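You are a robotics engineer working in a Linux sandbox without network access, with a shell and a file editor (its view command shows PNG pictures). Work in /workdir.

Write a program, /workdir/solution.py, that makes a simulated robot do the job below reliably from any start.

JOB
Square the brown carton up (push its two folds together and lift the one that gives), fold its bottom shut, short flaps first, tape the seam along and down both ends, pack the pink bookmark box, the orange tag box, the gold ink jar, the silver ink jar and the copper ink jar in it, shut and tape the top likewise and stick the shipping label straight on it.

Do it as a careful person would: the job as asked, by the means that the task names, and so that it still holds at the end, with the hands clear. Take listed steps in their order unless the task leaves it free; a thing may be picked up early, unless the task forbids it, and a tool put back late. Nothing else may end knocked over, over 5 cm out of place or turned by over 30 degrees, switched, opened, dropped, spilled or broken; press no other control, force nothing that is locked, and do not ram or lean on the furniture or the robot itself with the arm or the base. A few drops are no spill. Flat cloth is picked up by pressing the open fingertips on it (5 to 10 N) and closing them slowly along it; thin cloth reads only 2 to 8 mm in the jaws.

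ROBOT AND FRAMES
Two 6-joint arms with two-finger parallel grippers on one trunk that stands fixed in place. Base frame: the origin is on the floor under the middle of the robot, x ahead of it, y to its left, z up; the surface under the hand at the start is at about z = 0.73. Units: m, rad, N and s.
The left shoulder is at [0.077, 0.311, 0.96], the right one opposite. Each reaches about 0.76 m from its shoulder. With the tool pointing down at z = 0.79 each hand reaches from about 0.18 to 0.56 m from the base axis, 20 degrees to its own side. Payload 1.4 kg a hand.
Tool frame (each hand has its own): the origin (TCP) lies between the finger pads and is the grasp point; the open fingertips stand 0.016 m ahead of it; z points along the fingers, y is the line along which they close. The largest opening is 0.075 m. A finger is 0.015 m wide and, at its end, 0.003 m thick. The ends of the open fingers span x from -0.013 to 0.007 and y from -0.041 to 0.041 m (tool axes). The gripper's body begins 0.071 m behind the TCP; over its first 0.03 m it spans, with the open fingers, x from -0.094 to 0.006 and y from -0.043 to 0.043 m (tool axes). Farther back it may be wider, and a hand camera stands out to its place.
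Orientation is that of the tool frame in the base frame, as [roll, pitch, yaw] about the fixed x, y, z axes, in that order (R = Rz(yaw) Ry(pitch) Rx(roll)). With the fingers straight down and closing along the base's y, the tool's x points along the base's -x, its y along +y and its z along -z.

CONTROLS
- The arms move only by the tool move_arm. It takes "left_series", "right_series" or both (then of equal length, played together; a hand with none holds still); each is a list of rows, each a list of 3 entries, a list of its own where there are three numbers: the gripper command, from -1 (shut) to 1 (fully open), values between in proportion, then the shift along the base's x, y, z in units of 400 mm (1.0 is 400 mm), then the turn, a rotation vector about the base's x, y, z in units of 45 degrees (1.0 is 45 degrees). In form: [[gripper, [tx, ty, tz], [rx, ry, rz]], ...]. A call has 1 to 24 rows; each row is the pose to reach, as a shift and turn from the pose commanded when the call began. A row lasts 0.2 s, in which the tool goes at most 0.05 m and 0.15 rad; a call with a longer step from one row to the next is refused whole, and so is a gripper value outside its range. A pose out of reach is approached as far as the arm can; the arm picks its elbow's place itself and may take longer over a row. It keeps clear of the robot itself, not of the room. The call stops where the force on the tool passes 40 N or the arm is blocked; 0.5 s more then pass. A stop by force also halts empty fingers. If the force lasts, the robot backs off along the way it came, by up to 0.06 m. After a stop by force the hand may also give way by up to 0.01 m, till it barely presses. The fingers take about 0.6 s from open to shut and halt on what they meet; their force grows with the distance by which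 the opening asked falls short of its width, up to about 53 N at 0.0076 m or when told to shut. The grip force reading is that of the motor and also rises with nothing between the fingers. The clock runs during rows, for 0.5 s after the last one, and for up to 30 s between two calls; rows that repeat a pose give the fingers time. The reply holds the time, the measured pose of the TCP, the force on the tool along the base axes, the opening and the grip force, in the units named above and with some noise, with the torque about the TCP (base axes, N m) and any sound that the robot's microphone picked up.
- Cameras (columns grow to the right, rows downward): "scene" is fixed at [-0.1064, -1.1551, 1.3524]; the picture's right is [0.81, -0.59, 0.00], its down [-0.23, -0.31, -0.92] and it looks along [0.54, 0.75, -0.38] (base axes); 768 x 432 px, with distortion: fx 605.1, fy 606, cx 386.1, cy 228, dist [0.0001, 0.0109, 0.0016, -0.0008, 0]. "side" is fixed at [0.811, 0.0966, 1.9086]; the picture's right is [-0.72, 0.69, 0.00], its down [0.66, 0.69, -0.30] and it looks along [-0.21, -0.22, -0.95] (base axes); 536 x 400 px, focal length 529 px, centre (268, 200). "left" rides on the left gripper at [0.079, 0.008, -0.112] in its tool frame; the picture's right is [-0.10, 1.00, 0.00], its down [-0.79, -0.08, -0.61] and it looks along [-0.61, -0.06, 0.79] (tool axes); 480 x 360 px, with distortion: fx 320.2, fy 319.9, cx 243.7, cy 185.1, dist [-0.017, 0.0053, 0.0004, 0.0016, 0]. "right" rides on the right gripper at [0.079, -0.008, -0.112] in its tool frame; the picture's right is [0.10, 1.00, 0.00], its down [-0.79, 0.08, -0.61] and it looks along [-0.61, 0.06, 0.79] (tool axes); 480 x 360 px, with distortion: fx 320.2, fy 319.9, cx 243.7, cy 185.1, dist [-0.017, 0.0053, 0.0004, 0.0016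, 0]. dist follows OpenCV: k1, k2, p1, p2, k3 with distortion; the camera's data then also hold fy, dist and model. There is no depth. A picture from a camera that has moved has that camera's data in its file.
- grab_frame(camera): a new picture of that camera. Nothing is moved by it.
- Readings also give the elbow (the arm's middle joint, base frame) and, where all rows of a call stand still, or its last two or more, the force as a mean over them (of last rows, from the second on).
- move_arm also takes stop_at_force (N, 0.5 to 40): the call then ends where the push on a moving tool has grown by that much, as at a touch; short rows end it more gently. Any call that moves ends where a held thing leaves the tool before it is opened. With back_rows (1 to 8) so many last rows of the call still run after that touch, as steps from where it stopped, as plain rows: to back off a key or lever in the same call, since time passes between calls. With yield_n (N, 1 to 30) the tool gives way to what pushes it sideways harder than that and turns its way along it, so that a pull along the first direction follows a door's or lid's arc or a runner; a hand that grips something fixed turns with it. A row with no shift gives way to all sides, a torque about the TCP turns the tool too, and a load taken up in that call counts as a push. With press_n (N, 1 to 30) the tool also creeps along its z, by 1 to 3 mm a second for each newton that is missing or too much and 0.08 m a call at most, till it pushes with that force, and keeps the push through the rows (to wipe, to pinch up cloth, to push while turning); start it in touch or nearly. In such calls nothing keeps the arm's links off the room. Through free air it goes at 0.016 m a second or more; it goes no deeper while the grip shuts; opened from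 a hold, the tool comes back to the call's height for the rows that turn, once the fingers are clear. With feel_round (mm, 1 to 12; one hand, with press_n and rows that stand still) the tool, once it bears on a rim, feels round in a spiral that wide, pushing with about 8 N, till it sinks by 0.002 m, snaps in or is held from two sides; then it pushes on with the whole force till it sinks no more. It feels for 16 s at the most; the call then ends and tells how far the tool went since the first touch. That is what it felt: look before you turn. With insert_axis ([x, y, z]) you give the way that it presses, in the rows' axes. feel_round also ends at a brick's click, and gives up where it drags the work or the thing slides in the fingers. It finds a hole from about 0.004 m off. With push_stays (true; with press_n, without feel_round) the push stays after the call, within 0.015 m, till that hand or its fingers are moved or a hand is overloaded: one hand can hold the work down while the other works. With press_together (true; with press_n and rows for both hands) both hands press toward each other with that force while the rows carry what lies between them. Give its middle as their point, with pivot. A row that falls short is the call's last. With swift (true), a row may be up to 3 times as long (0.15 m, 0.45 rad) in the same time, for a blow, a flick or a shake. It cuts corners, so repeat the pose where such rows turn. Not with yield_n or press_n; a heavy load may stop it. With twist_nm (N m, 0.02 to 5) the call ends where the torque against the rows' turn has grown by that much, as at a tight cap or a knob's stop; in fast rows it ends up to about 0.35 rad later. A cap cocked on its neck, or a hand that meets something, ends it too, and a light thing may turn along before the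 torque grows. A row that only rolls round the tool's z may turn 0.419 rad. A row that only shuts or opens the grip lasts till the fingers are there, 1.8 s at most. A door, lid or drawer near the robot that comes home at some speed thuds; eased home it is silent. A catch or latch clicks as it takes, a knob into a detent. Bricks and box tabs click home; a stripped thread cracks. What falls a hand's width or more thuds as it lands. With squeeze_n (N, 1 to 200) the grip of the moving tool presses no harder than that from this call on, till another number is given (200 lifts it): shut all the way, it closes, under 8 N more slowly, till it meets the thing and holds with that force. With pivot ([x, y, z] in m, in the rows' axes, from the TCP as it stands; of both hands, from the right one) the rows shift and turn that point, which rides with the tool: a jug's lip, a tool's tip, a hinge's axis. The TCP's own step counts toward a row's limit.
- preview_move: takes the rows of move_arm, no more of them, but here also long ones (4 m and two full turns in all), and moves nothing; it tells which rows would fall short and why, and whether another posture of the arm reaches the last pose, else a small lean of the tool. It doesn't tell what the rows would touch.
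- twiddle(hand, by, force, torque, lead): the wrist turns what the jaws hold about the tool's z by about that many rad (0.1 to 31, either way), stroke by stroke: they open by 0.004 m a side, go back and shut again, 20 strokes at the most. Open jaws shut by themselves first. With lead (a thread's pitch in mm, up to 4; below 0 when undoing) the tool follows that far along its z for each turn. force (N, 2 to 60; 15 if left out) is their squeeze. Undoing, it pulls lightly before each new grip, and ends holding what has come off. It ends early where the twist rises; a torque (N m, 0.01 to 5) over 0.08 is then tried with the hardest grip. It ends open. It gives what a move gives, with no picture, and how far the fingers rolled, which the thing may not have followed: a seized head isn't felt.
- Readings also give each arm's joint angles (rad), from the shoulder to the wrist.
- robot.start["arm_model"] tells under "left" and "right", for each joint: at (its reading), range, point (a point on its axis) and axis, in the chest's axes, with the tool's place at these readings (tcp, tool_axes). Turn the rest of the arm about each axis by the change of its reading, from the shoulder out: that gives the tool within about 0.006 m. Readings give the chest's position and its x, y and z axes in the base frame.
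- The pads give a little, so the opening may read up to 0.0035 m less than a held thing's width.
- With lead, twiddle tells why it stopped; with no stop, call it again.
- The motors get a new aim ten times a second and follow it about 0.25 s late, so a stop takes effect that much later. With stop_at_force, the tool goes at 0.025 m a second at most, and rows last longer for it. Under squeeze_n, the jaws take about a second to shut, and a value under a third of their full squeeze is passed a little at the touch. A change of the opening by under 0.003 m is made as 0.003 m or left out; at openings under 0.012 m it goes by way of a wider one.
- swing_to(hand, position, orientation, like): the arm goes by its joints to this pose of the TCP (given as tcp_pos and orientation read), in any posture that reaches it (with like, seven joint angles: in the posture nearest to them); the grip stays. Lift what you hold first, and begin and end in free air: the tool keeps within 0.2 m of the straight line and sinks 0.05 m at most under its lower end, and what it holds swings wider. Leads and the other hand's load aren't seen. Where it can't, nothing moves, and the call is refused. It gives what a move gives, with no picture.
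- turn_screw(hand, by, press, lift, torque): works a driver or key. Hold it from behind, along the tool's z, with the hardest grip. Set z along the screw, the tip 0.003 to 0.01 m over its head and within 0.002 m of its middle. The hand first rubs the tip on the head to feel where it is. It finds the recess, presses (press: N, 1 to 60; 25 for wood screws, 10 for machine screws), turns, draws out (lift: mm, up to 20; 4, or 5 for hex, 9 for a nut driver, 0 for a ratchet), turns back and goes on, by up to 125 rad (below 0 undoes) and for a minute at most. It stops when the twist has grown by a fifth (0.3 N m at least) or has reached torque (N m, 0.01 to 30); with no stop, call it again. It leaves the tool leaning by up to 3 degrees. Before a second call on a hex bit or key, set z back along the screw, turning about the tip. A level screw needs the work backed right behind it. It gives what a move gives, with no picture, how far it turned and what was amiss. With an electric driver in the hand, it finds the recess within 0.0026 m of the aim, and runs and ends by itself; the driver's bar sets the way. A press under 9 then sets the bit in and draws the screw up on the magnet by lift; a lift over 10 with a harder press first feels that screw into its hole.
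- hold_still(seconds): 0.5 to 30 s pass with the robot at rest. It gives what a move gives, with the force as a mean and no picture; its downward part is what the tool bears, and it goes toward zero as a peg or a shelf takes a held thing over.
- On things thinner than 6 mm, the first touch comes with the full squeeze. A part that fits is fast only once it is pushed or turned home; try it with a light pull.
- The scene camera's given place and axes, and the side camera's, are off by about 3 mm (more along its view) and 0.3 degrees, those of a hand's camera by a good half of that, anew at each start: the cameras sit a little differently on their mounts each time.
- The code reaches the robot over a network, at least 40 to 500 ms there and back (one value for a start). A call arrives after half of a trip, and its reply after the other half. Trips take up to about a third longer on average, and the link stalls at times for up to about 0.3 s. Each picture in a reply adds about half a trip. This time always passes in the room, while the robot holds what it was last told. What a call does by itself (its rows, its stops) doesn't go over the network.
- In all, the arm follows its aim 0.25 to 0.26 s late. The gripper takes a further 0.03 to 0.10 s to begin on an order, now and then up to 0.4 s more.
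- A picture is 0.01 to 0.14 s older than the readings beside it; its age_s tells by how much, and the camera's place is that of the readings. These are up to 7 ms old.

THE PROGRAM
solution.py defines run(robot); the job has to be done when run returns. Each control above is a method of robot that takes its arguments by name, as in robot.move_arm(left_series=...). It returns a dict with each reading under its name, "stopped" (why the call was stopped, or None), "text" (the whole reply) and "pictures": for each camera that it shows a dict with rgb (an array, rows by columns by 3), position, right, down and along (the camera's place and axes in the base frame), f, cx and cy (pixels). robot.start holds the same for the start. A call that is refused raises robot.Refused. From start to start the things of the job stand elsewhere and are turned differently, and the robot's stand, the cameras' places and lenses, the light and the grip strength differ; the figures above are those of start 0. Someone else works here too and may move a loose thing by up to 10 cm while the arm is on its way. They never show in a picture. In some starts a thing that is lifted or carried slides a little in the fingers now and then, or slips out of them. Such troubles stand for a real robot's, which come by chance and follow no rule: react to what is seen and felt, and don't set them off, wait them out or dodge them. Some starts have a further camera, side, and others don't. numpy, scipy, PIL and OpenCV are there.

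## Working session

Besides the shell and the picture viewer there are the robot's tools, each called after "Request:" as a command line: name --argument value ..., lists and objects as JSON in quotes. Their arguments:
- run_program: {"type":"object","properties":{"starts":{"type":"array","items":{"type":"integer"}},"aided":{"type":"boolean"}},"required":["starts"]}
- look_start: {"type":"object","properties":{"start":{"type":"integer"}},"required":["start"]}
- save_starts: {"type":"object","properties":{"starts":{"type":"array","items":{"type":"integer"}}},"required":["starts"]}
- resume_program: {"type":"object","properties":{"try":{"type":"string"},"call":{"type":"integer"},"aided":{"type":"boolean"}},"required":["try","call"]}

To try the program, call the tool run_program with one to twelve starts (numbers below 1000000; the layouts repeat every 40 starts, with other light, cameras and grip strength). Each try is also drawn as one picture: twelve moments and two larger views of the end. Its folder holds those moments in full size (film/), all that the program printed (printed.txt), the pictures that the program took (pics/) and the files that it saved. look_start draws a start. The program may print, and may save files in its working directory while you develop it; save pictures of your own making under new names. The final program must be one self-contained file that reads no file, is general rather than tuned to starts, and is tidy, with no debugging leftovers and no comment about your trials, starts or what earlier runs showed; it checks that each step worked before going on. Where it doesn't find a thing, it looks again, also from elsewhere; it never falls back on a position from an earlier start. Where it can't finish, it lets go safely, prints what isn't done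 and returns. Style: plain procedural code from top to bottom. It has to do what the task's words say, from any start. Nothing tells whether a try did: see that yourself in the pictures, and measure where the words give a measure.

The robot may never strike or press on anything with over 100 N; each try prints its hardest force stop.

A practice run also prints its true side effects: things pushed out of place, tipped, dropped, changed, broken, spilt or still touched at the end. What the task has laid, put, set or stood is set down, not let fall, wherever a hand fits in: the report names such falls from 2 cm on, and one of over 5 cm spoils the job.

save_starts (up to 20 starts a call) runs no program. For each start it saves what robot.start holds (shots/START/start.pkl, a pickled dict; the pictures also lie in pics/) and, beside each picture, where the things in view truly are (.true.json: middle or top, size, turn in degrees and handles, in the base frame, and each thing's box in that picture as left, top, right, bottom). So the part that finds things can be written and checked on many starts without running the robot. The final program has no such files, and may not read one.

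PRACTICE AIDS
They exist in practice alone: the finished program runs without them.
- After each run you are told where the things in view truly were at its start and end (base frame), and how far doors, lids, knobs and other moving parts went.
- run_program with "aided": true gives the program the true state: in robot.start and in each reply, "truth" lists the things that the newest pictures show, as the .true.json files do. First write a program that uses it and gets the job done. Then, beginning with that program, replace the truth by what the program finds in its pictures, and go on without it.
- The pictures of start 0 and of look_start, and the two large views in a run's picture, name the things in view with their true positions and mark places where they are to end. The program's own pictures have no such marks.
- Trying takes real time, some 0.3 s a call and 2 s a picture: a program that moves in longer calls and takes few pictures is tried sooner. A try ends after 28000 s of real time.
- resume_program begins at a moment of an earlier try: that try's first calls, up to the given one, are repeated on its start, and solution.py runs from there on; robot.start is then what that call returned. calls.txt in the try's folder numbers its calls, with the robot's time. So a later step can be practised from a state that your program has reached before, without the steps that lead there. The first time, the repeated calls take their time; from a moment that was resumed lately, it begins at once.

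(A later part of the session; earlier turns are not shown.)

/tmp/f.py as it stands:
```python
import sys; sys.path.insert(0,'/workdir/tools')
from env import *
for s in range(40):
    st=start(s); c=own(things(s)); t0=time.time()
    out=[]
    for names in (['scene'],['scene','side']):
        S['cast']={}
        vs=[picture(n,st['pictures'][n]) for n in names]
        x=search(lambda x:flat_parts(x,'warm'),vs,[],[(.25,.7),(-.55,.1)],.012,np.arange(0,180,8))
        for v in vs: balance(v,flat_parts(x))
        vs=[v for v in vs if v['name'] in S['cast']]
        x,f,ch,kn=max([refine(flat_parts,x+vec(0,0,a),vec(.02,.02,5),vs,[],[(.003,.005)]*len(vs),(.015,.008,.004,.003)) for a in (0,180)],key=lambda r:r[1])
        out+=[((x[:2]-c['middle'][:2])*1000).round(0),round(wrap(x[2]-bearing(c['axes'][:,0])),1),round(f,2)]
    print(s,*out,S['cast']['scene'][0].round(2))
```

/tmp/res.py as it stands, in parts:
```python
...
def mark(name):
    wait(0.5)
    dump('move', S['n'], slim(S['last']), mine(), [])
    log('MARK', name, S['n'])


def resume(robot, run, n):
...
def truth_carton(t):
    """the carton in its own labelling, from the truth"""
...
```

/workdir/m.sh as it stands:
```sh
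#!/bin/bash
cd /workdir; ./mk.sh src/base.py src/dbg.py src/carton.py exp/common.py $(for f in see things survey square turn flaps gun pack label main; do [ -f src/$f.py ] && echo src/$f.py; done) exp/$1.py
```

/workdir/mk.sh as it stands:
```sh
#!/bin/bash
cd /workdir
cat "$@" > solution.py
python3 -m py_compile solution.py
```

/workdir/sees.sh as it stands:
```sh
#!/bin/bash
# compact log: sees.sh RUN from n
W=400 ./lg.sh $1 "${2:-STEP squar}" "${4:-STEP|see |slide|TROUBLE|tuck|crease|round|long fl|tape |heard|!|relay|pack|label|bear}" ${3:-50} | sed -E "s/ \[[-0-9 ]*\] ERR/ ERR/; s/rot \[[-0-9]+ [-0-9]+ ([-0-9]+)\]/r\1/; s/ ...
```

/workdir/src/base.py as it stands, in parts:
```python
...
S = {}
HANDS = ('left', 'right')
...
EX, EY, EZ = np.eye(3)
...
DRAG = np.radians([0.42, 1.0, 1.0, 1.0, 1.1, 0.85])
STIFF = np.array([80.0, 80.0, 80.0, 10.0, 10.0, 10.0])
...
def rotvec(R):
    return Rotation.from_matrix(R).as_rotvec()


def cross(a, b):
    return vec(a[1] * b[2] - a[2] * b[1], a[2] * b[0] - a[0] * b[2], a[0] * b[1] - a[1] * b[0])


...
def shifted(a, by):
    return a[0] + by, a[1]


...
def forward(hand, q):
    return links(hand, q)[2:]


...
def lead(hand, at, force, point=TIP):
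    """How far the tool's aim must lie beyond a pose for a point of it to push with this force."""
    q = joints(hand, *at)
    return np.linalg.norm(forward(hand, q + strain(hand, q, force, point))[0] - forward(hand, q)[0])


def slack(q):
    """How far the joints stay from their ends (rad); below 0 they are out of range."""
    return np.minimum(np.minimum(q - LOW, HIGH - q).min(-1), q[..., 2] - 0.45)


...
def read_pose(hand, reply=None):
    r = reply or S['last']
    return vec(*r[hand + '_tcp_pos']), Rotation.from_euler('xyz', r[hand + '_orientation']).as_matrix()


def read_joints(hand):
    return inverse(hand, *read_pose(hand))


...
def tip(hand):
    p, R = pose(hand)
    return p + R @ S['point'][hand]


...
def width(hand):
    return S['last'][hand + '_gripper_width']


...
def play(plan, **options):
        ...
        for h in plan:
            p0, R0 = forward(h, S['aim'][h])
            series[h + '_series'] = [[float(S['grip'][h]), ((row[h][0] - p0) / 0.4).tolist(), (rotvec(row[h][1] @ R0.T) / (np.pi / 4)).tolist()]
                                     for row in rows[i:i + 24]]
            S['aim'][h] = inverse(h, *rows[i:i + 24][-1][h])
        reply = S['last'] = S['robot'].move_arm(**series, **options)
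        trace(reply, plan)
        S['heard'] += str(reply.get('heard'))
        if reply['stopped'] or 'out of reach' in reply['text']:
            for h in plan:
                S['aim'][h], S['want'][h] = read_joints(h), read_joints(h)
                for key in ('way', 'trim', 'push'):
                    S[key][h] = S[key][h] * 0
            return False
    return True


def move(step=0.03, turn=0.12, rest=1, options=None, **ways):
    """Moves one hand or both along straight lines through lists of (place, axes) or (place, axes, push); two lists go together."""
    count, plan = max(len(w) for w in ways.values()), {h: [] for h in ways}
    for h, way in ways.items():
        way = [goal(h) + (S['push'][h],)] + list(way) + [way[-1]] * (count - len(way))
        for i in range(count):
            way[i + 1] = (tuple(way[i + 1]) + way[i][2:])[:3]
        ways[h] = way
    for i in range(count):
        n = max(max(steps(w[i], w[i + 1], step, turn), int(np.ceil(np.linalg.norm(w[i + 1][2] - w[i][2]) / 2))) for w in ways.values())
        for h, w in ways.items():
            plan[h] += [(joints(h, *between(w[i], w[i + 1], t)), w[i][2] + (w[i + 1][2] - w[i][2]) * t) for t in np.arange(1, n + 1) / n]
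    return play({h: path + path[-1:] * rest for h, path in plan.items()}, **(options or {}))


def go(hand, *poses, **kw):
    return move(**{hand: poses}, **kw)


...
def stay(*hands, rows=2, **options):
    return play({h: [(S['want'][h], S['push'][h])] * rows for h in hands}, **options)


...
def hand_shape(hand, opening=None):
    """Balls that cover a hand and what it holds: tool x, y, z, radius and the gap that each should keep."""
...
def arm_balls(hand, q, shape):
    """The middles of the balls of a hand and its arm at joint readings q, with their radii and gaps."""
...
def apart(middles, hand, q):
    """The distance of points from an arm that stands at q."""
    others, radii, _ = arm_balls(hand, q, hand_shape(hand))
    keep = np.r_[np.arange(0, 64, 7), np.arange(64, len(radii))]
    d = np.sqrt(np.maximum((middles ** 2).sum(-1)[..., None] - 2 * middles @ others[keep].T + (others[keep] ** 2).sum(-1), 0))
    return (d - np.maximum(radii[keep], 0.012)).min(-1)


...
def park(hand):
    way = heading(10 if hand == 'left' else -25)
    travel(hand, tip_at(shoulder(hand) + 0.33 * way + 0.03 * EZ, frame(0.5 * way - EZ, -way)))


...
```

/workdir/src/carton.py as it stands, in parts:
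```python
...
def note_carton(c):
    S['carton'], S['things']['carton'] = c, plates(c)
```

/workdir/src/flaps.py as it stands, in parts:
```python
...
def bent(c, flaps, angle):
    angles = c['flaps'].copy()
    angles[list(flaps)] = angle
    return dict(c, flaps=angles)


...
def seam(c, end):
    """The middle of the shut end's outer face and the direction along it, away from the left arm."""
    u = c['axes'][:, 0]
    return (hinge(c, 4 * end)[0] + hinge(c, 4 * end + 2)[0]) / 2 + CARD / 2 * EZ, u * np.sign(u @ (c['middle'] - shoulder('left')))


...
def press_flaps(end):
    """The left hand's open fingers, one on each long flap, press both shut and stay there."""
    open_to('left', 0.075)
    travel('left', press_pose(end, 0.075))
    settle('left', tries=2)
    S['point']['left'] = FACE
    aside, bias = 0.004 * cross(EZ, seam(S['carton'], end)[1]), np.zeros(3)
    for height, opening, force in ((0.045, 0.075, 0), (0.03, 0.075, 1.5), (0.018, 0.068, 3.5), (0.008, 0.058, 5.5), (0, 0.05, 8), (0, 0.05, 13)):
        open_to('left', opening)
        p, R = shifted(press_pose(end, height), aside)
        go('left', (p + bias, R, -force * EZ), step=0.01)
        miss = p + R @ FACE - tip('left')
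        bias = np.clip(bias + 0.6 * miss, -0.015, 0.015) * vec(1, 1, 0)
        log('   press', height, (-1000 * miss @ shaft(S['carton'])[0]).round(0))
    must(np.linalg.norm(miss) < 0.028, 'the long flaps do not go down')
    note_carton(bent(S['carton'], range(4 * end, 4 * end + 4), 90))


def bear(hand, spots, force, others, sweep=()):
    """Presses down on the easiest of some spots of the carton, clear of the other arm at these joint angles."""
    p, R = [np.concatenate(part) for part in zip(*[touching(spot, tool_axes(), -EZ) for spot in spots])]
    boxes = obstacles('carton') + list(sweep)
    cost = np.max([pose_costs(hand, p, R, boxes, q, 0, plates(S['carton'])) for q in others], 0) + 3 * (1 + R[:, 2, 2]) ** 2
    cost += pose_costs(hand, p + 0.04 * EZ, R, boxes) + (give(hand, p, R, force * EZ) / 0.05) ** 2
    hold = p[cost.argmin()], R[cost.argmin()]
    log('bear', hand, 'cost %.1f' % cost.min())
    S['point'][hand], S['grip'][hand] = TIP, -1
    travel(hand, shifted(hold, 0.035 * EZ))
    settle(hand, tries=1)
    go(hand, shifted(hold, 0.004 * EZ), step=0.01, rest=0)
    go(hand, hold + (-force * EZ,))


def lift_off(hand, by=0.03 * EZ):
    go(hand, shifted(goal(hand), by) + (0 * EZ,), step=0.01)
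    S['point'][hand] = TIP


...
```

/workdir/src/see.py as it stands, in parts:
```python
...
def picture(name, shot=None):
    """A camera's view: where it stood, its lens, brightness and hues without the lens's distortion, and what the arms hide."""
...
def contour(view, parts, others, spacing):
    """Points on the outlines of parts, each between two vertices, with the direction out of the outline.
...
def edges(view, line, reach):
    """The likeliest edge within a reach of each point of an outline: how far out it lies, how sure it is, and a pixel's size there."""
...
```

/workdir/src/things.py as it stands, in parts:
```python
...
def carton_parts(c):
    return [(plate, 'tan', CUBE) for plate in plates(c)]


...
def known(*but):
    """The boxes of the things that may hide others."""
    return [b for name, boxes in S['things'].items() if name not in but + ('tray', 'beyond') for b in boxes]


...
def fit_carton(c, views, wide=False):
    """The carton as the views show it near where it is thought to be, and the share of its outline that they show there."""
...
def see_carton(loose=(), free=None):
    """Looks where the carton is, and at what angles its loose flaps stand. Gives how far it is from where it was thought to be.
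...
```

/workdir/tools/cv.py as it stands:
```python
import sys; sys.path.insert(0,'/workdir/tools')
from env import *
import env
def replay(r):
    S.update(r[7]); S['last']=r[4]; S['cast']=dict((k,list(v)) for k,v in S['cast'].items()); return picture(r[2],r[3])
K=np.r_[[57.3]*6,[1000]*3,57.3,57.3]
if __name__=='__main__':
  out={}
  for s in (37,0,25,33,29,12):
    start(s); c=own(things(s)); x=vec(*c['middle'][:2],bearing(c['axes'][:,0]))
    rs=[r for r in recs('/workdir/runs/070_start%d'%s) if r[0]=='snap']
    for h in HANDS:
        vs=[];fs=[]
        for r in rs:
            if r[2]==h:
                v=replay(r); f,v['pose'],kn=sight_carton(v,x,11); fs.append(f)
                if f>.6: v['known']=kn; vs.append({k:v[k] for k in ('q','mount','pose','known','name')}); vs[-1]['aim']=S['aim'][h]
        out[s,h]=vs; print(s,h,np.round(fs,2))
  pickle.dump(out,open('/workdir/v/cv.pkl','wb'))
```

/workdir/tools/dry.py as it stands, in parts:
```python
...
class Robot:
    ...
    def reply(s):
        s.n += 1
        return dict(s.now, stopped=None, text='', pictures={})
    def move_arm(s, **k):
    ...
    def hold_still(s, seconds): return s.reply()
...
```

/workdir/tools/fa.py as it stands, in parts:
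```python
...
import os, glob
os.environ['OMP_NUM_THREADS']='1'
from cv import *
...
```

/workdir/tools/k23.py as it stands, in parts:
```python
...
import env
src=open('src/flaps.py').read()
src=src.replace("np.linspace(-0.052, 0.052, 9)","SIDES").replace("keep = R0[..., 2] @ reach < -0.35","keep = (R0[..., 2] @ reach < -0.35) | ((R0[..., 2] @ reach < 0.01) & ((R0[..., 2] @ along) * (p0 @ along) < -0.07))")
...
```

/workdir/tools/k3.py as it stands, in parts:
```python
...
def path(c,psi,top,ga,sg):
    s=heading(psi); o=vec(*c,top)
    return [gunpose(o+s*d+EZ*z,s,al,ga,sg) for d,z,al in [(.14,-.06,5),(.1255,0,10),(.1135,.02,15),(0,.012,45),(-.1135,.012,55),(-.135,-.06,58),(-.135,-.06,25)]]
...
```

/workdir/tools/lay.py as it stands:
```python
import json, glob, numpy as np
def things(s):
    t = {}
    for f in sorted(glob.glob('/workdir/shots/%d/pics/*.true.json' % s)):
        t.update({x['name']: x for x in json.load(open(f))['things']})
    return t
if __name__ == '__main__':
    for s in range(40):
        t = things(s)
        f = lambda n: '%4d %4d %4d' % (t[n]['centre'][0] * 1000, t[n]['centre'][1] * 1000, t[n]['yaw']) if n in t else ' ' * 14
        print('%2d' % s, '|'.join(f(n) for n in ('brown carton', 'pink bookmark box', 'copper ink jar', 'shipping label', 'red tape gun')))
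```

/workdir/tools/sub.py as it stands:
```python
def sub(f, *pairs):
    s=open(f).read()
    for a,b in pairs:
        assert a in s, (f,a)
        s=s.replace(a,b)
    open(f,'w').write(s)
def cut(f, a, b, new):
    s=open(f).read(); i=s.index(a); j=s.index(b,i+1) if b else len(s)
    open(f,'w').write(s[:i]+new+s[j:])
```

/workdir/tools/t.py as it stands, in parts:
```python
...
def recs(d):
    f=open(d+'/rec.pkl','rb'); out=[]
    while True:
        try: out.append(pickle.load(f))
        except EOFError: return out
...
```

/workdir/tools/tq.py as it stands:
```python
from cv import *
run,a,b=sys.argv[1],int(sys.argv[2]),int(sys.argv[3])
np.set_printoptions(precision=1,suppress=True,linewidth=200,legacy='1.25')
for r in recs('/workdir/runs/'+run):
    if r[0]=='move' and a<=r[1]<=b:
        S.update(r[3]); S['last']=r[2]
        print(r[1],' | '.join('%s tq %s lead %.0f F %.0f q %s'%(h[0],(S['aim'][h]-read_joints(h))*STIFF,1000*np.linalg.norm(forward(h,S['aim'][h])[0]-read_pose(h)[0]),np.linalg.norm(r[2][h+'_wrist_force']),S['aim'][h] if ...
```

View /workdir/v/a.png

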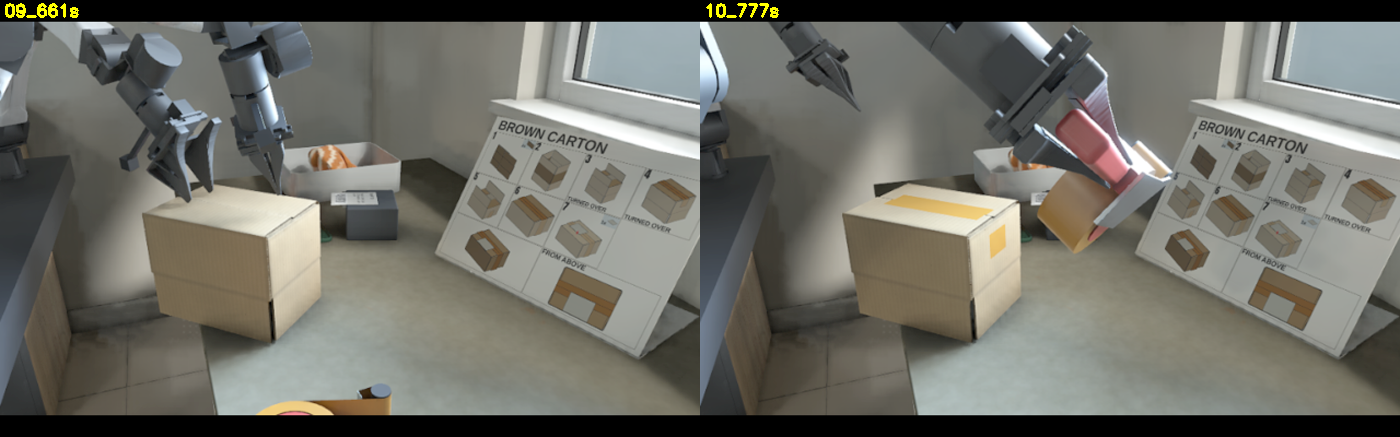

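```bash
cd /workdir/tools && cat > /tmp/x.py <<'E'
import sys; sys.path.insert(0,'/workdir/tools')
from env import *
run,a,b=sys.argv[1],int(sys.argv[2]),int(sys.argv[3])
for r in recs('/workdir/runs/'+run):
    if r[0]=='move' and a<=r[1]<=b:
        S.update(r[3]); S['last']=r[2]
        q=read_joints('right'); 
        m,rad,_=arm_balls('right',q,hand_shape('right',0.022)); d=apart(m,'left',read_joints('left'))-rad
        print(r[1],'L',(tip('left')*1000).round(0),np.round(r[2]['left_wrist_force']),'R',(tip('right')*1000).round(0),'dq',np.degrees(S['want']['right']-q).round(1),'trim',np.degrees(S['trim']['right']).round(1)[:3],'way',S['way']['right'].round(0),'gap %.0f'%(1000*d.min()),d.argmin(),'w%.1f'%(1000*width('right')))
E
python3 /tmp/x.py 089_start111 320 354 | sed -E 's/\. /  /g; s/\.\]/]/g; s/ +/ /g; s/\[ /[/g' | awk 'NR<13||NR%2==0'
```

```text
320 L [417 -124 905] [-0 0 12] R [560 -275 890] dq [0.1 -1.4 0.6 0.8 -0.7 -0.5] trim [0 0.1 -0 ] way [1 -1 1 -1 -1 -1] gap 180 88 w21.7
321 L [417 -124 905] [-0 -0 13] R [558 -276 893] dq [0.1 -1.4 0.5 0.3 -0.4 -0.1] trim [0 0.1 -0 ] way [1 0 -1 1 -1 -1] gap 180 88 w21.7
322 L [417 -124 905] [0 1 13] R [558 -276 899] dq [0.1 -1.1 0.2 0.3 -0.4 0 ] trim [0 0.1 -0 ] way [1 1 -1 1 -1 -1] gap 179 88 w21.7
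323 L [417 -124 905] [-1 1 13] R [558 -277 904] dq [0.1 -0.8 0 0.3 -0.4 0.1] trim [0 0.1 -0 ] way [1 1 -1 1 -1 -1] gap 178 88 w21.7
324 L [417 -124 905] [-0 0 11] R [557 -276 912] dq [0.1 -0.4 0.2 0.1 -0.4 0 ] trim [0 0.1 -0 ] way [1 1 -1 1 -1 -1] gap 176 88 w21.7
325 L [417 -124 905] [-0 -1 12] R [555 -275 917] dq [0.1 -0.1 -0.2 -0.1 -0.4 0.1] trim [0 0.1 -0 ] way [1 1 -1 1 -1 -1] gap 174 88 w21.7
326 L [418 -124 905] [1 -1 11] R [538 -264 926] dq [-0.2 0.3 -0 -2.6 -0.9 -1.2] trim [0 0.1 -0 ] way [1 1 -1 1 -1 -1] gap 154 87 w21.7
327 L [420 -125 905] [1 -1 9] R [527 -252 921] dq [0.1 -0.9 0.4 -1.9 -1.1 -1.3] trim [0 0 -0] way [1 -1 1 -1 -1 -0] gap 135 87 w21.7
328 L [420 -125 905] [2 -2 10] R [526 -252 921] dq [0 -0.5 0.3 -1.7 -0.5 -0.5] trim [0 0 -0] way [1 -1 1 -1 -1 -1] gap 135 87 w21.7
329 L [421 -125 905] [1 -1 11] R [523 -249 921] dq [0.3 -0.3 0.3 -0.5 0.4 0.6] trim [0 0 -0] way [1 -1 1 -1 -1 -1] gap 126 67 w21.7
330 L [421 -125 905] [0 0 12] R [504 -230 921] dq [0.1 -0.5 0.1 0.4 1.5 1.1] trim [0 0 -0] way [1 -1 1 -1 -1 1] gap 88 67 w21.7
331 L [420 -125 905] [-0 -2 12] R [472 -200 921] dq [0.2 -0.4 -0.1 0.3 1.4 1.1] trim [0 0 -0] way [1 -1 1 -1 -1 1] gap 42 27 w21.7
333 L [498 -76 958] [-8 2 -1] R [471 -199 921] dq [0.1 -0.1 -0.4 0.5 1.5 0.6] trim [0 0 -0] way [1 -1 1 -1 -1 1] gap 91 86 w21.7
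335 L [469 -119 933] [7 -3 -0] R [471 -199 921] dq [0.1 -0.1 -0.4 0.5 1.5 0.6] trim [0 0 -0] way [1 -1 1 -1 -1 1] gap 54 88 w21.7
337 L [466 -119 920] [0 1 2] R [472 -199 922] dq [0.1 -0.1 -0.4 0.7 1.6 0.6] trim [0 0 -0] way [1 -1 1 -1 -1 1] gap 53 88 w21.7
339 L [466 -119 921] [1 0 1] R [449 -179 923] dq [1.3 -0.5 0.5 -0.8 -1.3 2.2] trim [0 0 -0] way [1 -1 1 -1 -1 -1] gap 33 88 w21.7
341 L [466 -119 921] [0 0 0] R [415 -142 925] dq [2.1 -0.2 -0.3 -0.3 -3.1 3.7] trim [0 0 -0] way [1 1 1 -1 -1 -1] gap 25 88 w21.7
343 L [466 -119 921] [1 -0 1] R [407 -123 925] dq [2.1 0 -0.6 0.7 -4.2 3.6] trim [0 0 -0] way [1 1 -0 -1 -1 0] gap 30 88 w21.7
345 L [466 -119 921] [2 -1 2] R [401 -122 925] dq [2 0.3 -1.2 1 -3.6 4.1] trim [0 0 -0] way [1 1 -1 1 -1 1] gap 35 88 w21.7
347 L [466 -119 921] [1 0 1] R [395 -114 925] dq [2.2 0.6 -1.3 1.2 -4 4.1] trim [0 0 -0] way [1 1 -1 1 -1 1] gap 38 88 w21.7
349 L [466 -119 921] [1 0 1] R [387 -105 921] dq [2.2 0.4 -1.6 1.6 -4.6 3.6] trim [0 0 -0] way [1 1 -1 1 -1 1] gap 42 86 w21.7
351 L [466 -119 921] [-0 -0 1] R [380 -99 922] dq [2.1 0.8 -1.8 1.7 -4.6 3.8] trim [0 0 -0] way [1 1 -1 1 -1 1] gap 46 86 w21.7
353 L [466 -119 921] [2 -0 1] R [374 -92 922] dq [2 0.7 -2.1 2.1 -4.4 4 ] trim [0 0 -0] way [1 1 -1 1 -1 1] gap 51 86 w21.7
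```

```bash
cd /workdir/tools && cat > /tmp/x.py <<'E'
import sys,glob; sys.path.insert(0,'/workdir/tools')
from env import *
for d in sorted(glob.glob('/workdir/runs/0[789]*_start*')):
  prev=None
  try: rs=list(recs(d))
  except Exception: continue
  for r in rs:
    if r[0]=='move':
        if r[2].get('stopped') and 'blocked' in r[2]['stopped'] and d[-12:-9]!='xxx':
            h='left' if 'left hand' in r[2]['stopped'] else 'right'
            S.update(r[3]); S['last']=r[2]
            p,R=read_pose(h); a,A=forward(h,S['aim'][h])
            print(d[14:],r[1],h,r[2]['stopped'][8:15],'plan',len(r[4]),'lead %.0f mm %.2f rad'%(1000*np.linalg.norm(a-p),np.linalg.norm(rotvec(A@R.T))),'push',S['push'][h].round(0),'dq',np.degrees(S['aim'][h]-read_joints(h)).round(0))
            last=r[2]['stopped']
print(last)
E
python3 /tmp/x.py | sed -E 's/\. /  /g; s/\.\]/]/g; s/ +/ /g; s/\[ /[/g' | tail -32
```

```text
073_start77 189 left in row plan 1 lead 127 mm 0.43 rad push [0 0 -7] dq [-1 6 4 16 -4 -2]
073_start77 191 left in row plan 1 lead 118 mm 0.41 rad push [0 0 -7] dq [-0 5 4 15 -5 -1]
073_start77 247 left in row plan 1 lead 130 mm 0.45 rad push [0 0 -7] dq [-1 6 6 11 -12 0]
074_start77 208 left in row plan 1 lead 115 mm 0.39 rad push [0 0 -6] dq [-2 4 2 14 -11 -4]
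077_start77 322 left in row plan 2 lead 64 mm 0.20 rad push [8 -8 0] dq [0 -3 -1 -7 3 2]
080_start48 68 left in row plan 2 lead 174 mm 0.61 rad push [11 -23 -8] dq [-3 -0 -7 -27 -8 -6]
080_start48 69 left in row plan 2 lead 172 mm 0.62 rad push [11 -23 -7] dq [-2 -1 -5 -28 -10 -5]
080_start48 89 right in row plan 2 lead 155 mm 0.56 rad push [-11 23 0] dq [7 0 3 18 23 0]
080_start48 90 left in row plan 2 lead 183 mm 0.66 rad push [11 -23 -7] dq [-2 -3 -4 -30 -10 -5]
080_start52 67 right in row plan 2 lead 160 mm 0.55 rad push [-6 25 0] dq [9 1 1 10 27 0]
080_start52 68 left in row plan 2 lead 137 mm 0.53 rad push [6 -25 -7] dq [-5 -1 -2 -22 -17 -5]
080_start52 88 right in row plan 2 lead 146 mm 0.50 rad push [-5 25 0] dq [8 -1 1 10 25 0]
080_start52 89 left in row plan 2 lead 140 mm 0.54 rad push [5 -25 -7] dq [-6 -0 -2 -22 -19 -5]
083_start123 93 right in row plan 2 lead 129 mm 0.55 rad push [4 28 0] dq [6 -0 1 8 31 0]
084_start123 95 right in row plan 2 lead 151 mm 0.63 rad push [5 32 0] dq [7 1 4 17 31 0]
088_start123 94 right in row plan 2 lead 138 mm 0.58 rad push [5 30 0] dq [7 0 2 10 32 0]
089_start111 337 left in row plan 1 lead 135 mm 0.40 rad push [0 0 -16] dq [-0 6 7 3 16 -1]
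090_start130 109 right in row plan 2 lead 121 mm 0.56 rad push [5 30 0] dq [5 -0 1 5 31 -1]
090_start130 130 right in row plan 2 lead 114 mm 0.53 rad push [5 30 0] dq [5 -1 1 6 30 -1]
090_start130 151 right in row plan 2 lead 116 mm 0.54 rad push [5 30 0] dq [5 -1 1 6 30 -1]
090_start130 172 right in row plan 2 lead 113 mm 0.53 rad push [5 30 0] dq [5 -1 1 6 29 -1]
090_start130 193 right in row plan 2 lead 111 mm 0.52 rad push [5 30 0] dq [5 -1 0 6 29 -1]
090_start130 215 right in row plan 2 lead 117 mm 0.54 rad push [5 32 0] dq [5 -1 1 4 31 1]
stopped in row 3 (right hand): the arm was blocked (hand on something outside); the commanded pose is now the measured one
```

```bash
cd /workdir && grep -h "out of reach" runs/0[78]*/log.txt | cut -c1-420 | sort | uniq | awk 'NR%6==1' | head -5; cd tools; python3 /tmp/x.py >/dev/null; python3 tq.py 089_start111 331 338 right
```

```text
     ! left hand out of reach, approached as far as the arm can: row 1 (row 1: the arm would meet the other arm; short by 0.016 m and 0.017 rad)
     ! right hand out of reach, approached as far as the arm can: row 14 (row 14: the arm would meet the robot's body; short by 0.005 m and 0.087 rad)
331 r tq [ 0.8 -0.6  2.7  0.4 -0.1  0.2] lead 24 F 6 q  
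332 r tq [ 0.8 -0.4  2.5  0.5 -0.1  0.2] lead 23 F 6 q  
333 r tq [ 0.7 -0.3  2.3  0.5 -0.1  0.2] lead 23 F 5 q  
334 r tq [ 0.7 -0.2  2.3  0.5 -0.1  0.2] lead 23 F 5 q  
335 r tq [ 0.7 -0.2  2.3  0.5 -0.1  0.2] lead 23 F 6 q  
336 r tq [ 0.7 -0.2  2.3  0.5 -0.1  0.2] lead 23 F 5 q  
337 r tq [ 0.7 -0.2  2.3  0.5 -0.1  0.2] lead 24 F 1 q  stopped in row 9 (left hand): the arm was blocked (hand on something outside); the commanded pose is
338 r tq [ 0.8 -0.2  2.3  0.5 -0.1  0.2] lead 24 F 1 q [ 0.1 -0.2  1.9  0.4  0.5 -0.4] 
```

```bash
cd /workdir && cat > exp/oor.py <<'E'


TRIES = 1


def run(robot):
    resume(robot, '089_start111', 49)
    park('left')
    bear('right', [S['carton']['middle'] + 0.005 * EZ], 10, [S['want']['left']])
    def show(tag):
        r = robot.hold_still(seconds=1.5)
        print(tag, 'L', np.round(r['left_tcp_pos'], 4), np.round(r['left_wrist_force'], 1), np.round(r['left_torque'], 2), 'R', np.round(r['right_wrist_force'], 1))
    show('before')
    r = robot.move_arm(left_series=[[-1, [0.06 * i, 0.03 * i, 0.05 * i], [0, 0, 0]] for i in range(1, 4)])
    show('plain')
    r = robot.move_arm(left_series=[[-1, [0.06 * i, 0.03 * i, 0.05 * i], [0, 0, 0]] for i in range(1, 16)])
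    print(r['stopped'], [l for l in r['text'].split('\n') if 'reach' in l or 'command' in l])
    show('after')
    r = robot.move_arm(left_series=[[-1, [0, 0, 0], [0, 0, 0]] for i in range(3)])
    print(r['stopped'], [l for l in r['text'].split('\n') if 'reach' in l or 'command' in l])
    show('zero rows')
    r = robot.move_arm(left_series=[[-1, [-0.05 * i, 0, -0.05 * i], [0, 0, 0]] for i in range(1, 6)])
    show('back 100 100')
    r = robot.move_arm(left_series=[[-1, [0.05 * i, 0, 0.05 * i], [0, 0, 0]] for i in range(1, 6)])
    print(r['stopped'], [l for l in r['text'].split('\n') if 'reach' in l or 'command' in l])
    show('forth')
E
./m.sh oor
```

```text
(no output)
```

Request:
resume_program --try "089_start111" --call 49

```text
start 111: the program ran to its end; ended at 173 s after 16 calls; force stops 0; side effects: carton back is still touched; picture: runs/093_start111/film.png
truly, at the start (base frame, m): brown carton middle [0.518, -0.175, 0.732], turned -83.0 degrees; pink bookmark box middle [0.485, 0.105, 0.746], turned -90.0 degrees; brown carton inside top [0.474, -0.181, 0.808], turned -83.0 degrees; orange tag box middle [0.57, 0.105, 0.75], turned -90.0 degrees; gold ink jar middle [0.648, 0.169, 0.754], turned -90.0 degrees; silver ink jar middle [0.648, 0.105, 0.754], turned -90.0 degrees; copper ink jar middle [0.648, 0.041, 0.754], turned -90.0 degrees; shipping label middle [0.753, 0.05, 0.805], turned -109.0 degrees; brown carton front bottom flap middle [0.43, -0.186, 0.732], turned to 0.0 degrees (shut 90.0, open 0.0); brown carton left bottom flap middle [0.429, -0.151, 0.738], turned to 0.0 degrees (shut 90.0, open 0.0); brown carton back bottom flap middle [0.449, -0.335, 0.741], turned to 0.0 degrees (shut 90.0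, open 0.0); brown carton left wall middle [0.514, -0.14, 0.738], turned to 2.0 degrees (shut 90.0, open 0.0); brown carton right bottom flap middle [0.457, -0.369, 0.734], turned to -0.0 degrees (shut 90.0, open 0.0); brown carton back wall middle [0.537, -0.324, 0.741], turned to 178.0 degrees (shut 90.0, open 0.0); brown carton right wall middle [0.541, -0.359, 0.734], turned to 2.0 degrees (shut 90.0, open 0.0); brown carton left top flap middle [0.598, -0.13, 0.738], turned to 0.0 degrees (shut 90.0, open 0.0)
truly, at the end (base frame, m): brown carton middle [0.518, -0.175, 0.732], turned -83.0 degrees; pink bookmark box middle [0.485, 0.105, 0.746], turned -90.0 degrees; brown carton inside top [0.474, -0.181, 0.808], turned -83.0 degrees; orange tag box middle [0.57, 0.105, 0.75], turned -90.0 degrees; gold ink jar middle [0.648, 0.169, 0.754], turned -90.0 degrees; silver ink jar middle [0.648, 0.105, 0.754], turned -90.0 degrees; copper ink jar middle [0.648, 0.041, 0.754], turned -90.0 degrees; shipping label middle [0.753, 0.05, 0.805], turned -109.0 degrees; brown carton back wall middle [0.537, -0.324, 0.741], turned to 178.0 degrees (shut 90.0, open 0.0); brown carton right wall middle [0.541, -0.359, 0.734], turned to 2.0 degrees (shut 90.0, open 0.0); brown carton left wall middle [0.514, -0.14, 0.738], turned to 2.0 degrees (shut 90.0, open 0.0); brown carton back bottom flap middle [0.449, -0.335, 0.741], turned to 0.0 degrees (shut 90.0, open 0.0); brown carton front bottom flap middle [0.43, -0.186, 0.732], turned to 0.1 degrees (shut 90.0, open 0.0); brown carton back top flap middle [0.625, -0.313, 0.741], turned to 0.0 degrees (shut 90.0, open 0.0); brown carton front top flap middle [0.606, -0.164, 0.732], turned to 0.0 degrees (shut 90.0, open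 0.0); brown carton right bottom flap middle [0.457, -0.369, 0.734], turned to -0.0 degrees (shut 90.0, open 0.0)
truly, parts that move: brown carton front bottom flap turns from 90 (shut) to 0 (open) degrees: 0 at the start, 0 to 0.1 on the way, 0.1 at the end; brown carton left bottom flap turns from 90 (shut) to 0 (open) degrees: 0 at the start, 0 to 0 on the way, 0 at the end; brown carton back bottom flap turns from 90 (shut) to 0 (open) degrees: 0 at the start, 0 to 0 on the way, 0 at the end; brown carton left wall turns from 90 (shut) to 0 (open) degrees: 2 at the start, 2 to 2 on the way, 2 at the end; brown carton right bottom flap turns from 90 (shut) to 0 (open) degrees: -0 at the start, -0 to -0 on the way, -0 at the end; brown carton back wall turns from 90 (shut) to 0 (open) degrees: 178 at the start, 178 to 178 on the way, 178 at the end; brown carton right wall turns from 90 (shut) to 0 (open) degrees: 2 at the start, 2 to 2 on the way, 2 at the end; brown carton left top flap turns from 90 (shut) to 0 (open) degrees: 0 at the start, 0 to 0 on the way, 0 at the end
before L [0.3727 0.3641 0.9952] [-0.3 -1.5  0.8] [-0.05 -0.04  0.  ] R [-1.7 -1.3 13.1]
plain L [0.4379 0.3991 1.0471] [-3.8 -1.9 -3.9] [ 0.01 -0.07 -0.02] R [-0.9  0.1 14.5]
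None ['left hand out of reach, approached as far as the arm can: row 2 (row 2: joint 4 at its end (1 is at the shoulder); short by 0.018 m and 0.0 rad)']
after L [0.4747 0.4189 1.0806] [-5.4 -0.8 -3.5] [ 0.02 -0.07  0.08] R [-2.2  0.3 14.3]
None []
zero rows L [0.4748 0.4191 1.0808] [-4.4 -1.4 -3.8] [ 0.05 -0.03  0.05] R [-0.7  0.1 14.4]
back 100 100 L [0.3749 0.4217 0.9747] [3.7 1.  1.3] [-0.02  0.03  0.  ] R [-1.4 -0.3 14.3]
None []
forth L [0.474  0.4221 1.0806] [-4.3 -1.4 -4.9] [ 0.   -0.09 -0.06] R [-0.9 -0.8 14. ]
```

```bash
cd /workdir/tools && cat > /tmp/x.py <<'E'
import sys,glob; sys.path.insert(0,'/workdir/tools')
from env import *
def felt(hand):
    q=read_joints(hand); p,R=forward(hand,q+np.vstack([np.zeros(6),np.eye(6)*1e-4]))
    return q-((p[1:]-p[0])@S['last'][hand+'_wrist_force']+rotvec(R[1:]@R[0].T)@S['last'][hand+'_torque'])/1e-4/STIFF
for d in ['089_start141','089_start111','082_start128','081_start66']:
  rs=[r for r in recs('/workdir/runs/'+d) if r[0]=='move']
  for h in HANDS:
    seg=[]; out=[]
    def flush(why):
        global seg
        if len(seg)>5: a=np.array(seg); out.append('%s n%d mean %s sd %s'%(why,len(a),np.median(a,0).round(0)[:3],(1.48*np.median(abs(a-np.median(a,0)),0)).round(1)))
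        seg=[]
    for r in rs:
        S.update(r[3]); S['last']=r[2]
        if r[2].get('stopped'): flush('stop@%d%s'%(r[1],'' if h in r[4] else '(other)')); continue
        if 'out of reach' in r[2]['text'] and h in r[4]: flush('oor@%d'%r[1]); continue
        a,A=forward(h,S['aim'][h]); b,B=forward(h,felt(h))
        seg.append(np.r_[1000*(b-a),np.degrees(np.linalg.norm(rotvec(B@A.T)))])
    flush('end'); print(d,h); print('   '+'\n   '.join(out))
E
python3 /tmp/x.py | sed -E 's/\. /  /g; s/\.\]/]/g; s/ +/ /g; s/\[ /[/g'
```

```text
089_start141 left
 stop@247(other) n187 mean [-7 -1 -6] sd [10.9 4.1 7.6 1.7]
 end n122 mean [4 -0 -3] sd [6.7 5.9 8.1 1.7]
089_start141 right
 stop@247 n187 mean [0 1 1] sd [11.4 6.2 7.2 3.1]
 end n122 mean [8 1 5] sd [13.9 4.8 8 3 ]
089_start111 left
 stop@214(other) n156 mean [-9 -2 -7] sd [12.1 4.1 5.6 2.3]
 stop@337 n111 mean [3 0 -4] sd [5.5 5.1 6.4 1.6]
 end n44 mean [-4 0 -7] sd [3.7 3.9 7 1.1]
089_start111 right
 stop@214 n156 mean [2 -1 3] sd [12.1 5.4 10.8 2.7]
 stop@337(other) n111 mean [1 1 0] sd [16.6 4.6 12.9 3.1]
 oor@357 n19 mean [8 6 29] sd [1.7 4.9 10.2 2.2]
 end n24 mean [9 7 19] sd [6 3.7 6 1.2]
082_start128 left
 stop@63 n35 mean [-8 -2 -6] sd [11.4 5 10 2.7]
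 stop@93 n24 mean [11 2 3] sd [7.7 2.6 4.2 2.2]
 stop@184(other) n77 mean [-9 0 -3] sd [9 2.7 6.2 2.3]
 end n274 mean [1 1 1] sd [9.6 4.5 10.6 1.7]
082_start128 right
 stop@63 n35 mean [9 2 7] sd [12.7 3.4 6.9 2.6]
 stop@93 n24 mean [-3 0 -5] sd [13.3 4.9 5 1.5]
 stop@184 n77 mean [-4 2 3] sd [14.6 6 9.3 3 ]
 end n274 mean [-2 2 -1] sd [9.2 4.5 10.8 2.3]
081_start66 left
 stop@183(other) n132 mean [2 1 1] sd [6.4 3.1 6.4 1.8]
 end n141 mean [-0 2 -3] sd [3.9 5.4 6.7 1.3]
081_start66 right
 stop@183 n132 mean [-0 0 1] sd [13.8 6.4 9.8 3 ]
 end n141 mean [3 0 4] sd [11.9 6.9 8.8 3.1]
```

```bash
cd /workdir && cat > /tmp/e.py <<'E'
exec(open('tools/sub.py').read())
sub('src/base.py',
("""        if reply['stopped'] or 'out of reach' in reply['text']:
            for h in plan:
                S['aim'][h], S['want'][h] = read_joints(h), read_joints(h)
                for key in ('way', 'trim', 'push'):
                    S[key][h] = S[key][h] * 0
            return False
    return True
""","""        if reply['stopped'] or 'out of reach' in reply['text']:
            take_stock(plan, reply['stopped'])
            return False
    return True


def take_stock(moved, stopped):
    \"\"\"After a call has ended early. A stop takes the lead off both arms, so the one that stood by has to press anew.\"\"\"
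    for hand in HANDS:
        q = read_joints(hand)
        if stopped:
            S['aim'][hand] = q
        elif hand in moved:
            S['aim'][hand] = q + DRAG * np.sign(S['aim'][hand] - q)
        if hand in moved:
            S['want'][hand] = q
            for key in ('way', 'trim', 'push'):
                S[key][hand] = S[key][hand] * 0
    for hand in HANDS:
        if stopped and S['push'][hand].any():
            stay(hand)
    S['last']['stopped'] = stopped
"""),
("""def slack(q):""","""def bearable(hand, at, force):
    \"\"\"As much of a push as the soft arm can give at a pose without taking itself for blocked.\"\"\"
    return force * min(1, 0.095 / (lead(hand, at, force, S['point'][hand]) + 1e-9))


def slack(q):"""))
sub('src/flaps.py',
("go(hand, hold + (-force * EZ,))","go(hand, hold + (bearable(hand, hold, -force * EZ),))"),
("go('left', (p + bias, R, -force * EZ), step=0.01)","go('left', (p + bias, R, bearable('left', (p, R), -force * EZ)), step=0.01)"))
E
python3 /tmp/e.py; ./sees.sh 089_start141 "STEP shutting" 50; cat tools/tr.py | head -30
```

```text
STEP shutting and taping the bottom 195 418.8
 see #221 0 [sc, le] 0.65 [443 -197 857] yaw -47 open 77 ERR [4 5 1] r-1 open 1 flaps [0 1 0 -1 0 0 0 0]
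tuck 3 cost 3.0
 see #242 0 [sc] 0.64 [454 -201 857] yaw -46 open 88 ERR [0 0 1] r0 open 0 flaps [0 1 -2 63 0 0 0 0]
crease 3 cost 0.1
 see #256 0 [sc, le] 0.57 [455 -191 857] yaw -48 open 88 ERR [3 3 1] r-1 open 1 flaps [0 1 -1 121 0 0 1 0]
 see #257 1 [sc, le, si] 0.66 [454 -192 857] yaw -48 open 88 ERR [2 3 1] r0 open 1 flaps [0 1 -1 121 0 0 1 0]
tuck 1 cost 1.3
 see #274 0 [sc] 0.59 [442 -187 857] yaw -49 open 90 ERR [1 0 1] r-3 open 2 flaps [0 90 -1 93 0 0 1 0]
 see #275 1 [sc, si] 0.62 [442 -183 857] yaw -46 open 90 ERR [1 4 1] r0 open 2 flaps [0 90 -1 93 0 0 1 0]
tuck 0 cost 0.0
 see #298 0 [sc, ri] 0.60 [442 -189 857] yaw -48 open 90 ERR [1 0 1] r-1 open 2 flaps [79 89 -1 93 0 0 1 0]
 see #299 1 [sc, ri, si] 0.67 [444 -187 857] yaw -48 open 90 ERR [3 3 1] r-1 open 2 flaps [79 89 -1 93 0 0 1 0]
bear right cost 0.1
 see #306 0 [sc] 0.63 [439 -188 857] yaw -47 open 90 ERR [-2 2 1] r-1 open 2 flaps [90 90 -1 93 0 0 1 0]
tuck 2 cost 0.0
 see #328 0 [sc] 0.60 [443 -189 857] yaw -49 open 90 ERR [-1 -1 1] r-2 open 1 flaps [90 90 41 93 0 0 1 0]
 see #329 1 [sc, si] 0.75 [444 -184 857] yaw -47 open 90 ERR [0 3 1] r0 open 1 flaps [90 90 41 93 0 0 1 0]
 see #341 0 [sc, ri] 0.57 [448 -182 857] yaw -49 open 90 ERR [4 4 1] r-1 open 1 flaps [90 90 89 93 0 0 1 0]
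 see #342 1 [sc, ri, si] 0.70 [446 -182 857] yaw -48 open 90 ERR [2 4 1] r0 open 1 flaps [90 90 89 93 0 0 1 0]
long flaps [88, 64]
TROUBLE 344 a long flap has sprung up
STEP shutting and taping the bottom 350 703.5
 see #353 0 [sc, le] 0.66 [453 -173 857] yaw -47 open 90 ERR [5 7 1] r-1 open 1 flaps [52 88 52 93 0 0 1 0]
 see #357 0 [sc, le] 0.70 [452 -174 857] yaw -47 open 90 ERR [4 6 1] r-1 open 1 flaps [52 88 52 93 0 0 1 0]
slide cost 7.8 [0.452 -0.1738 0.8573] -47 -> [0.445 -0.2 0.8573] -44 [0.445 -0.2 -44.4397] [-1 0 0]
 see #363 0 [sc, le] 0.60 [452 -177 857] yaw -47 open 89 ERR [4 3 1] r-1 open 1 flaps [52 88 52 93 0 0 1 0]
 see #364 1 [sc, le, si] 0.72 [450 -177 857] yaw -47 open 89 ERR [2 3 1] r0 open 1 flaps [52 88 52 93 0 0 1 0]
 see #378 0 [sc, le] 0.61 [447 -196 857] yaw -45 open 90 ERR [6 8 1] r0 open 1 flaps [52 88 52 92 0 0 0 0]
 see #390 0 [sc, ri] 0.67 [446 -200 857] yaw -47 open 90 ERR [3 1 1] r0 open 0 flaps [90 90 90 92 0 0 0 0]
long flaps [124, 64]
TROUBLE 392 a long flap has sprung up
"""tr.py RUN first last: the true carton at each call, in the believed carton's axes"""
from cv import *
run,a,b=sys.argv[1],int(sys.argv[2]),int(sys.argv[3])
np.set_printoptions(precision=2,suppress=True,linewidth=200,legacy='1.25')
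for r in recs('/workdir/runs/'+run):
    if r[0]=='move' and a<=r[1]<=b:
        S.update(r[3]); S['last']=r[2]; c=S['carton']; al=seam(c,0)[1]; A=np.stack([al,cross(EZ,al),EZ],1); t=truth_carton(truth())
        if t is None: print(r[1],None); continue
        print(r[1],' '.join(('mid %s rot %s open %.0f flaps %s'%((1000*(t['middle']-c['middle'])@A).round(0).astype(int),(np.degrees(rotvec(t['axes']@c['axes'].T))@A).round(0).astype(int),t['opened'],t['flaps'].round(0).astype(int))).split()), ' rx',(pose('right')[1][:,0]@A).round(1),'lx',(pose('left')[1][:,0]@A).round(1))
```

```bash
cd /workdir/tools && cat > fl.py <<'E'
import os, glob
os.environ['OMP_NUM_THREADS']='1'
from cv import *
from multiprocessing import Pool
cv2.setNumThreads(1)
def sc(c,k,view,angle):
    line = contour(view, carton_parts(bent(c, [k], angle)), known('carton'), 0.007)
    if len(line['points']) <= 3: return 0
    miss, sure, pixel = edges(view, line, 0.003)
    return (np.minimum(sure, 0.5) * np.exp(-0.5 * (miss / (pixel + 0.001)) ** 2) - 0.2).sum()
def one(d):
    global log
    log=quiet; out=[]
    try: rs=list(recs(d))
    except Exception: return out
    for i,r in enumerate(rs):
        if r[0]=='snap' and r[2]=='scene' and 'carton' in r[7] and 'edge' in r[7]:
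            c=r[7]['carton']
            if abs(c['axes'][2,2])<.9: continue
            e=4*int(c['axes'][2,2]>0)
            if c['flaps'][[e,e+2]].min()<30: continue
            group=[r]+([rs[i+1]] if i+1<len(rs) and rs[i+1][0]=='snap' and rs[i+1][2] in HANDS else [])
            vs=[replay(q) for q in group]; t=truth_carton({x['name']:x for x in (r[5]['things'] if isinstance(r[5],dict) else r[5])}) if r[5] else None
            if t is None or not r[7]['push']['left'].any() and t['flaps'][[e,e+2]].min()>80: continue
            c=fit_carton(c,vs)[0]; c=bent(c,[e,e+2],90)
            for k in (e,e+2):
                A=np.arange(28,64,3); s=np.array([[sc(c,k,v,a)-sc(c,k,v,90) for a in A] for v in vs])
                out.append((round(t['flaps'][k]),d[14:],r[1],k,[v['name'][:2] for v in vs],A[s.sum(0).argmax()],round(float(s.sum(0).max()),1),s.max(1).round(1)))
    return out
with Pool(2) as p: rows=sum(p.map(one,sorted(glob.glob('/workdir/runs/0[78]*_start*'))[-40:]),[])
up=[r for r in rows if r[0]<70]; shut=[r for r in rows if r[0]>=80]
print('shut',len(shut),np.percentile([r[6] for r in shut],[50,90,100]).round(1)); [print(' ',r) for r in sorted(shut,key=lambda r:-r[6])[:4]]
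print('up',len(up),np.percentile([r[6] for r in up],[0,10,50]).round(1)); [print(' ',r) for r in sorted(up,key=lambda r:r[6])[:8]]
E
python3 fl.py
```

```text
shut 45 [-5.2  5.7 10. ]
  (90, '082_start128', 260, 0, ['sc'], np.int64(52), 10.0, array([10.]))
  (90, '078_start77', 603, 4, ['sc'], np.int64(61), 9.2, array([9.2]))
  (90, '077_start77', 606, 4, ['sc'], np.int64(61), 9.1, array([9.1]))
  (90, '076_start77', 244, 0, ['sc'], np.int64(58), 7.4, array([7.4]))
up 31 [-14.4   0.    8.6]
  (58, '077_start77', 615, 4, ['sc', 'ri'], np.int64(61), -14.4, array([-13.8,  -0.1]))
  (53, '077_start77', 688, 4, ['sc'], np.int64(40), -6.6, array([-6.6]))
  (58, '077_start77', 671, 4, ['sc'], np.int64(28), 0.0, array([0.]))
  (50, '077_start77', 671, 6, ['sc'], np.int64(28), 0.0, array([0.]))
  (51, '080_start43', 276, 0, ['sc'], np.int64(55), 0.2, array([0.2]))
  (17, '074_start77', 251, 0, ['sc'], np.int64(37), 1.6, array([1.6]))
  (52, '089_start141', 352, 0, ['sc', 'le'], np.int64(31), 1.8, array([1.2, 3.7]))
  (50, '077_start77', 688, 6, ['sc'], np.int64(49), 1.9, array([1.9]))
```

```bash
cd /workdir && cat > exp/pf.py <<'E'


TRIES = 1


def run(robot):
    resume(robot, RUN, N)
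    for miss in (0, 0.022, -0.022):
        real = press_pose
        globals()['press_pose'] = lambda end, height, back=0.075: shifted(real(end, height, back), miss * cross(EZ, seam(S['carton'], end)[1]))
        try:
            press_flaps(0)
        except Trouble as t:
            log('trouble', t)
        globals()['press_pose'] = real
        if S['push']['right'].any():
            lift_off('right')
        see_carton()
        [picture(n) for n in ('scene', 'left', 'right')]
        mark('p')
        lift_off('left', 0.07 * EZ)
        note_carton(bent(S['carton'], [0, 2], 50))
        park('right')
E
sed -i "s/resume(robot, RUN, N)/resume(robot, '089_start141', 329)/" exp/pf.py; ./m.sh pf
```

```text
(no output)
```

Request:
resume_program --try "089_start141" --call 329 --aided true

```text
start 141: the program ran to its end; ended at 742 s after 55 calls; force stops 0; side effects: none; picture: runs/094_start141/film.png
truly, at the start (base frame, m): brown carton middle [0.479, -0.189, 0.732], turned -91.0 degrees; pink bookmark box middle [0.395, 0.085, 0.746], turned -83.0 degrees; brown carton inside top [0.434, -0.188, 0.808], turned -91.0 degrees; orange tag box middle [0.48, 0.094, 0.75], turned -83.0 degrees; gold ink jar middle [0.55, 0.167, 0.754], turned -83.0 degrees; silver ink jar middle [0.557, 0.103, 0.754], turned -83.0 degrees; copper ink jar middle [0.564, 0.04, 0.754], turned -83.0 degrees; shipping label middle [0.669, 0.047, 0.805], turned -97.0 degrees; brown carton left bottom flap middle [0.395, -0.152, 0.738], turned to 0.0 degrees (shut 90.0, open 0.0); brown carton front bottom flap middle [0.39, -0.187, 0.732], turned to 0.0 degrees (shut 90.0, open 0.0); brown carton left wall middle [0.48, -0.154, 0.738], turned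 to 2.0 degrees (shut 90.0, open 0.0); brown carton back bottom flap middle [0.387, -0.337, 0.741], turned to 0.0 degrees (shut 90.0, open 0.0); brown carton right bottom flap middle [0.39, -0.372, 0.734], turned to -0.0 degrees (shut 90.0, open 0.0); brown carton back wall middle [0.476, -0.339, 0.741], turned to 178.0 degrees (shut 90.0, open 0.0); brown carton left top flap middle [0.565, -0.155, 0.738], turned to 0.0 degrees (shut 90.0, open 0.0); brown carton right wall middle [0.475, -0.374, 0.734], turned to 2.0 degrees (shut 90.0, open 0.0)
truly, at the end (base frame, m): brown carton middle [0.504, -0.114, 0.856], turned 126.0 degrees; pink bookmark box middle [0.396, 0.093, 0.746], turned -85.0 degrees; brown carton inside top [0.442, -0.159, 0.901], turned 126.0 degrees; orange tag box middle [0.48, 0.1, 0.75], turned -85.0 degrees; gold ink jar middle [0.553, 0.17, 0.754], turned -86.0 degrees; silver ink jar middle [0.558, 0.107, 0.754], turned -85.0 degrees; copper ink jar middle [0.563, 0.043, 0.754], turned -85.0 degrees; shipping label middle [0.669, 0.047, 0.805], turned -97.0 degrees; brown carton back bottom flap middle [0.399, -0.193, 0.938], turned to 35.6 degrees (shut 90.0, open 0.0); brown carton right bottom flap middle [0.399, -0.1, 0.902], turned to 92.4 degrees (shut 90.0, open 0.0); brown carton front bottom flap middle [0.48, -0.131, 0.931], turned to 51.3 degrees (shut 90.0, open 0.0); brown carton back wall middle [0.381, -0.206, 0.856], turned to 89.3 degrees (shut 90.0, open 0.0); brown carton right wall middle [0.376, -0.07, 0.856], turned to 90.7 degrees (shut 90.0, open 0.0); brown carton left bottom flap middle [0.485, -0.22, 0.906], turned to 86.4 degrees (shut 90.0, open 0.0); brown carton left wall middle [0.508, -0.25, 0.856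], turned to 90.7 degrees (shut 90.0, open 0.0); brown carton back top flap middle [0.381, -0.206, 0.768], turned to -0.3 degrees (shut 90.0, open 0.0)
truly, parts that move: brown carton left bottom flap turns from 90 (shut) to 0 (open) degrees: 0 at the start, 0 to 91.3 on the way, 86.4 at the end; brown carton front bottom flap turns from 90 (shut) to 0 (open) degrees: 0 at the start, -0.2 to 90.3 on the way, 51.3 at the end; brown carton left wall turns from 90 (shut) to 0 (open) degrees: 2 at the start, 2 to 135 on the way, 90.7 at the end; brown carton back bottom flap turns from 90 (shut) to 0 (open) degrees: 0 at the start, -5.1 to 87 on the way, 35.6 at the end; brown carton right bottom flap turns from 90 (shut) to 0 (open) degrees: -0 at the start, -5.2 to 172 on the way, 92.4 at the end; brown carton back wall turns from 90 (shut) to 0 (open) degrees: 178 at the start, 45 to 178 on the way, 89.3 at the end; brown carton left top flap turns from 90 (shut) to 0 (open) degrees: 0 at the start, 0 to 0 on the way, -0 at the end; brown carton right wall turns from 90 (shut) to 0 (open) degrees: 2 at the start, 2 to 135 on the way, 90.7 at the end
```

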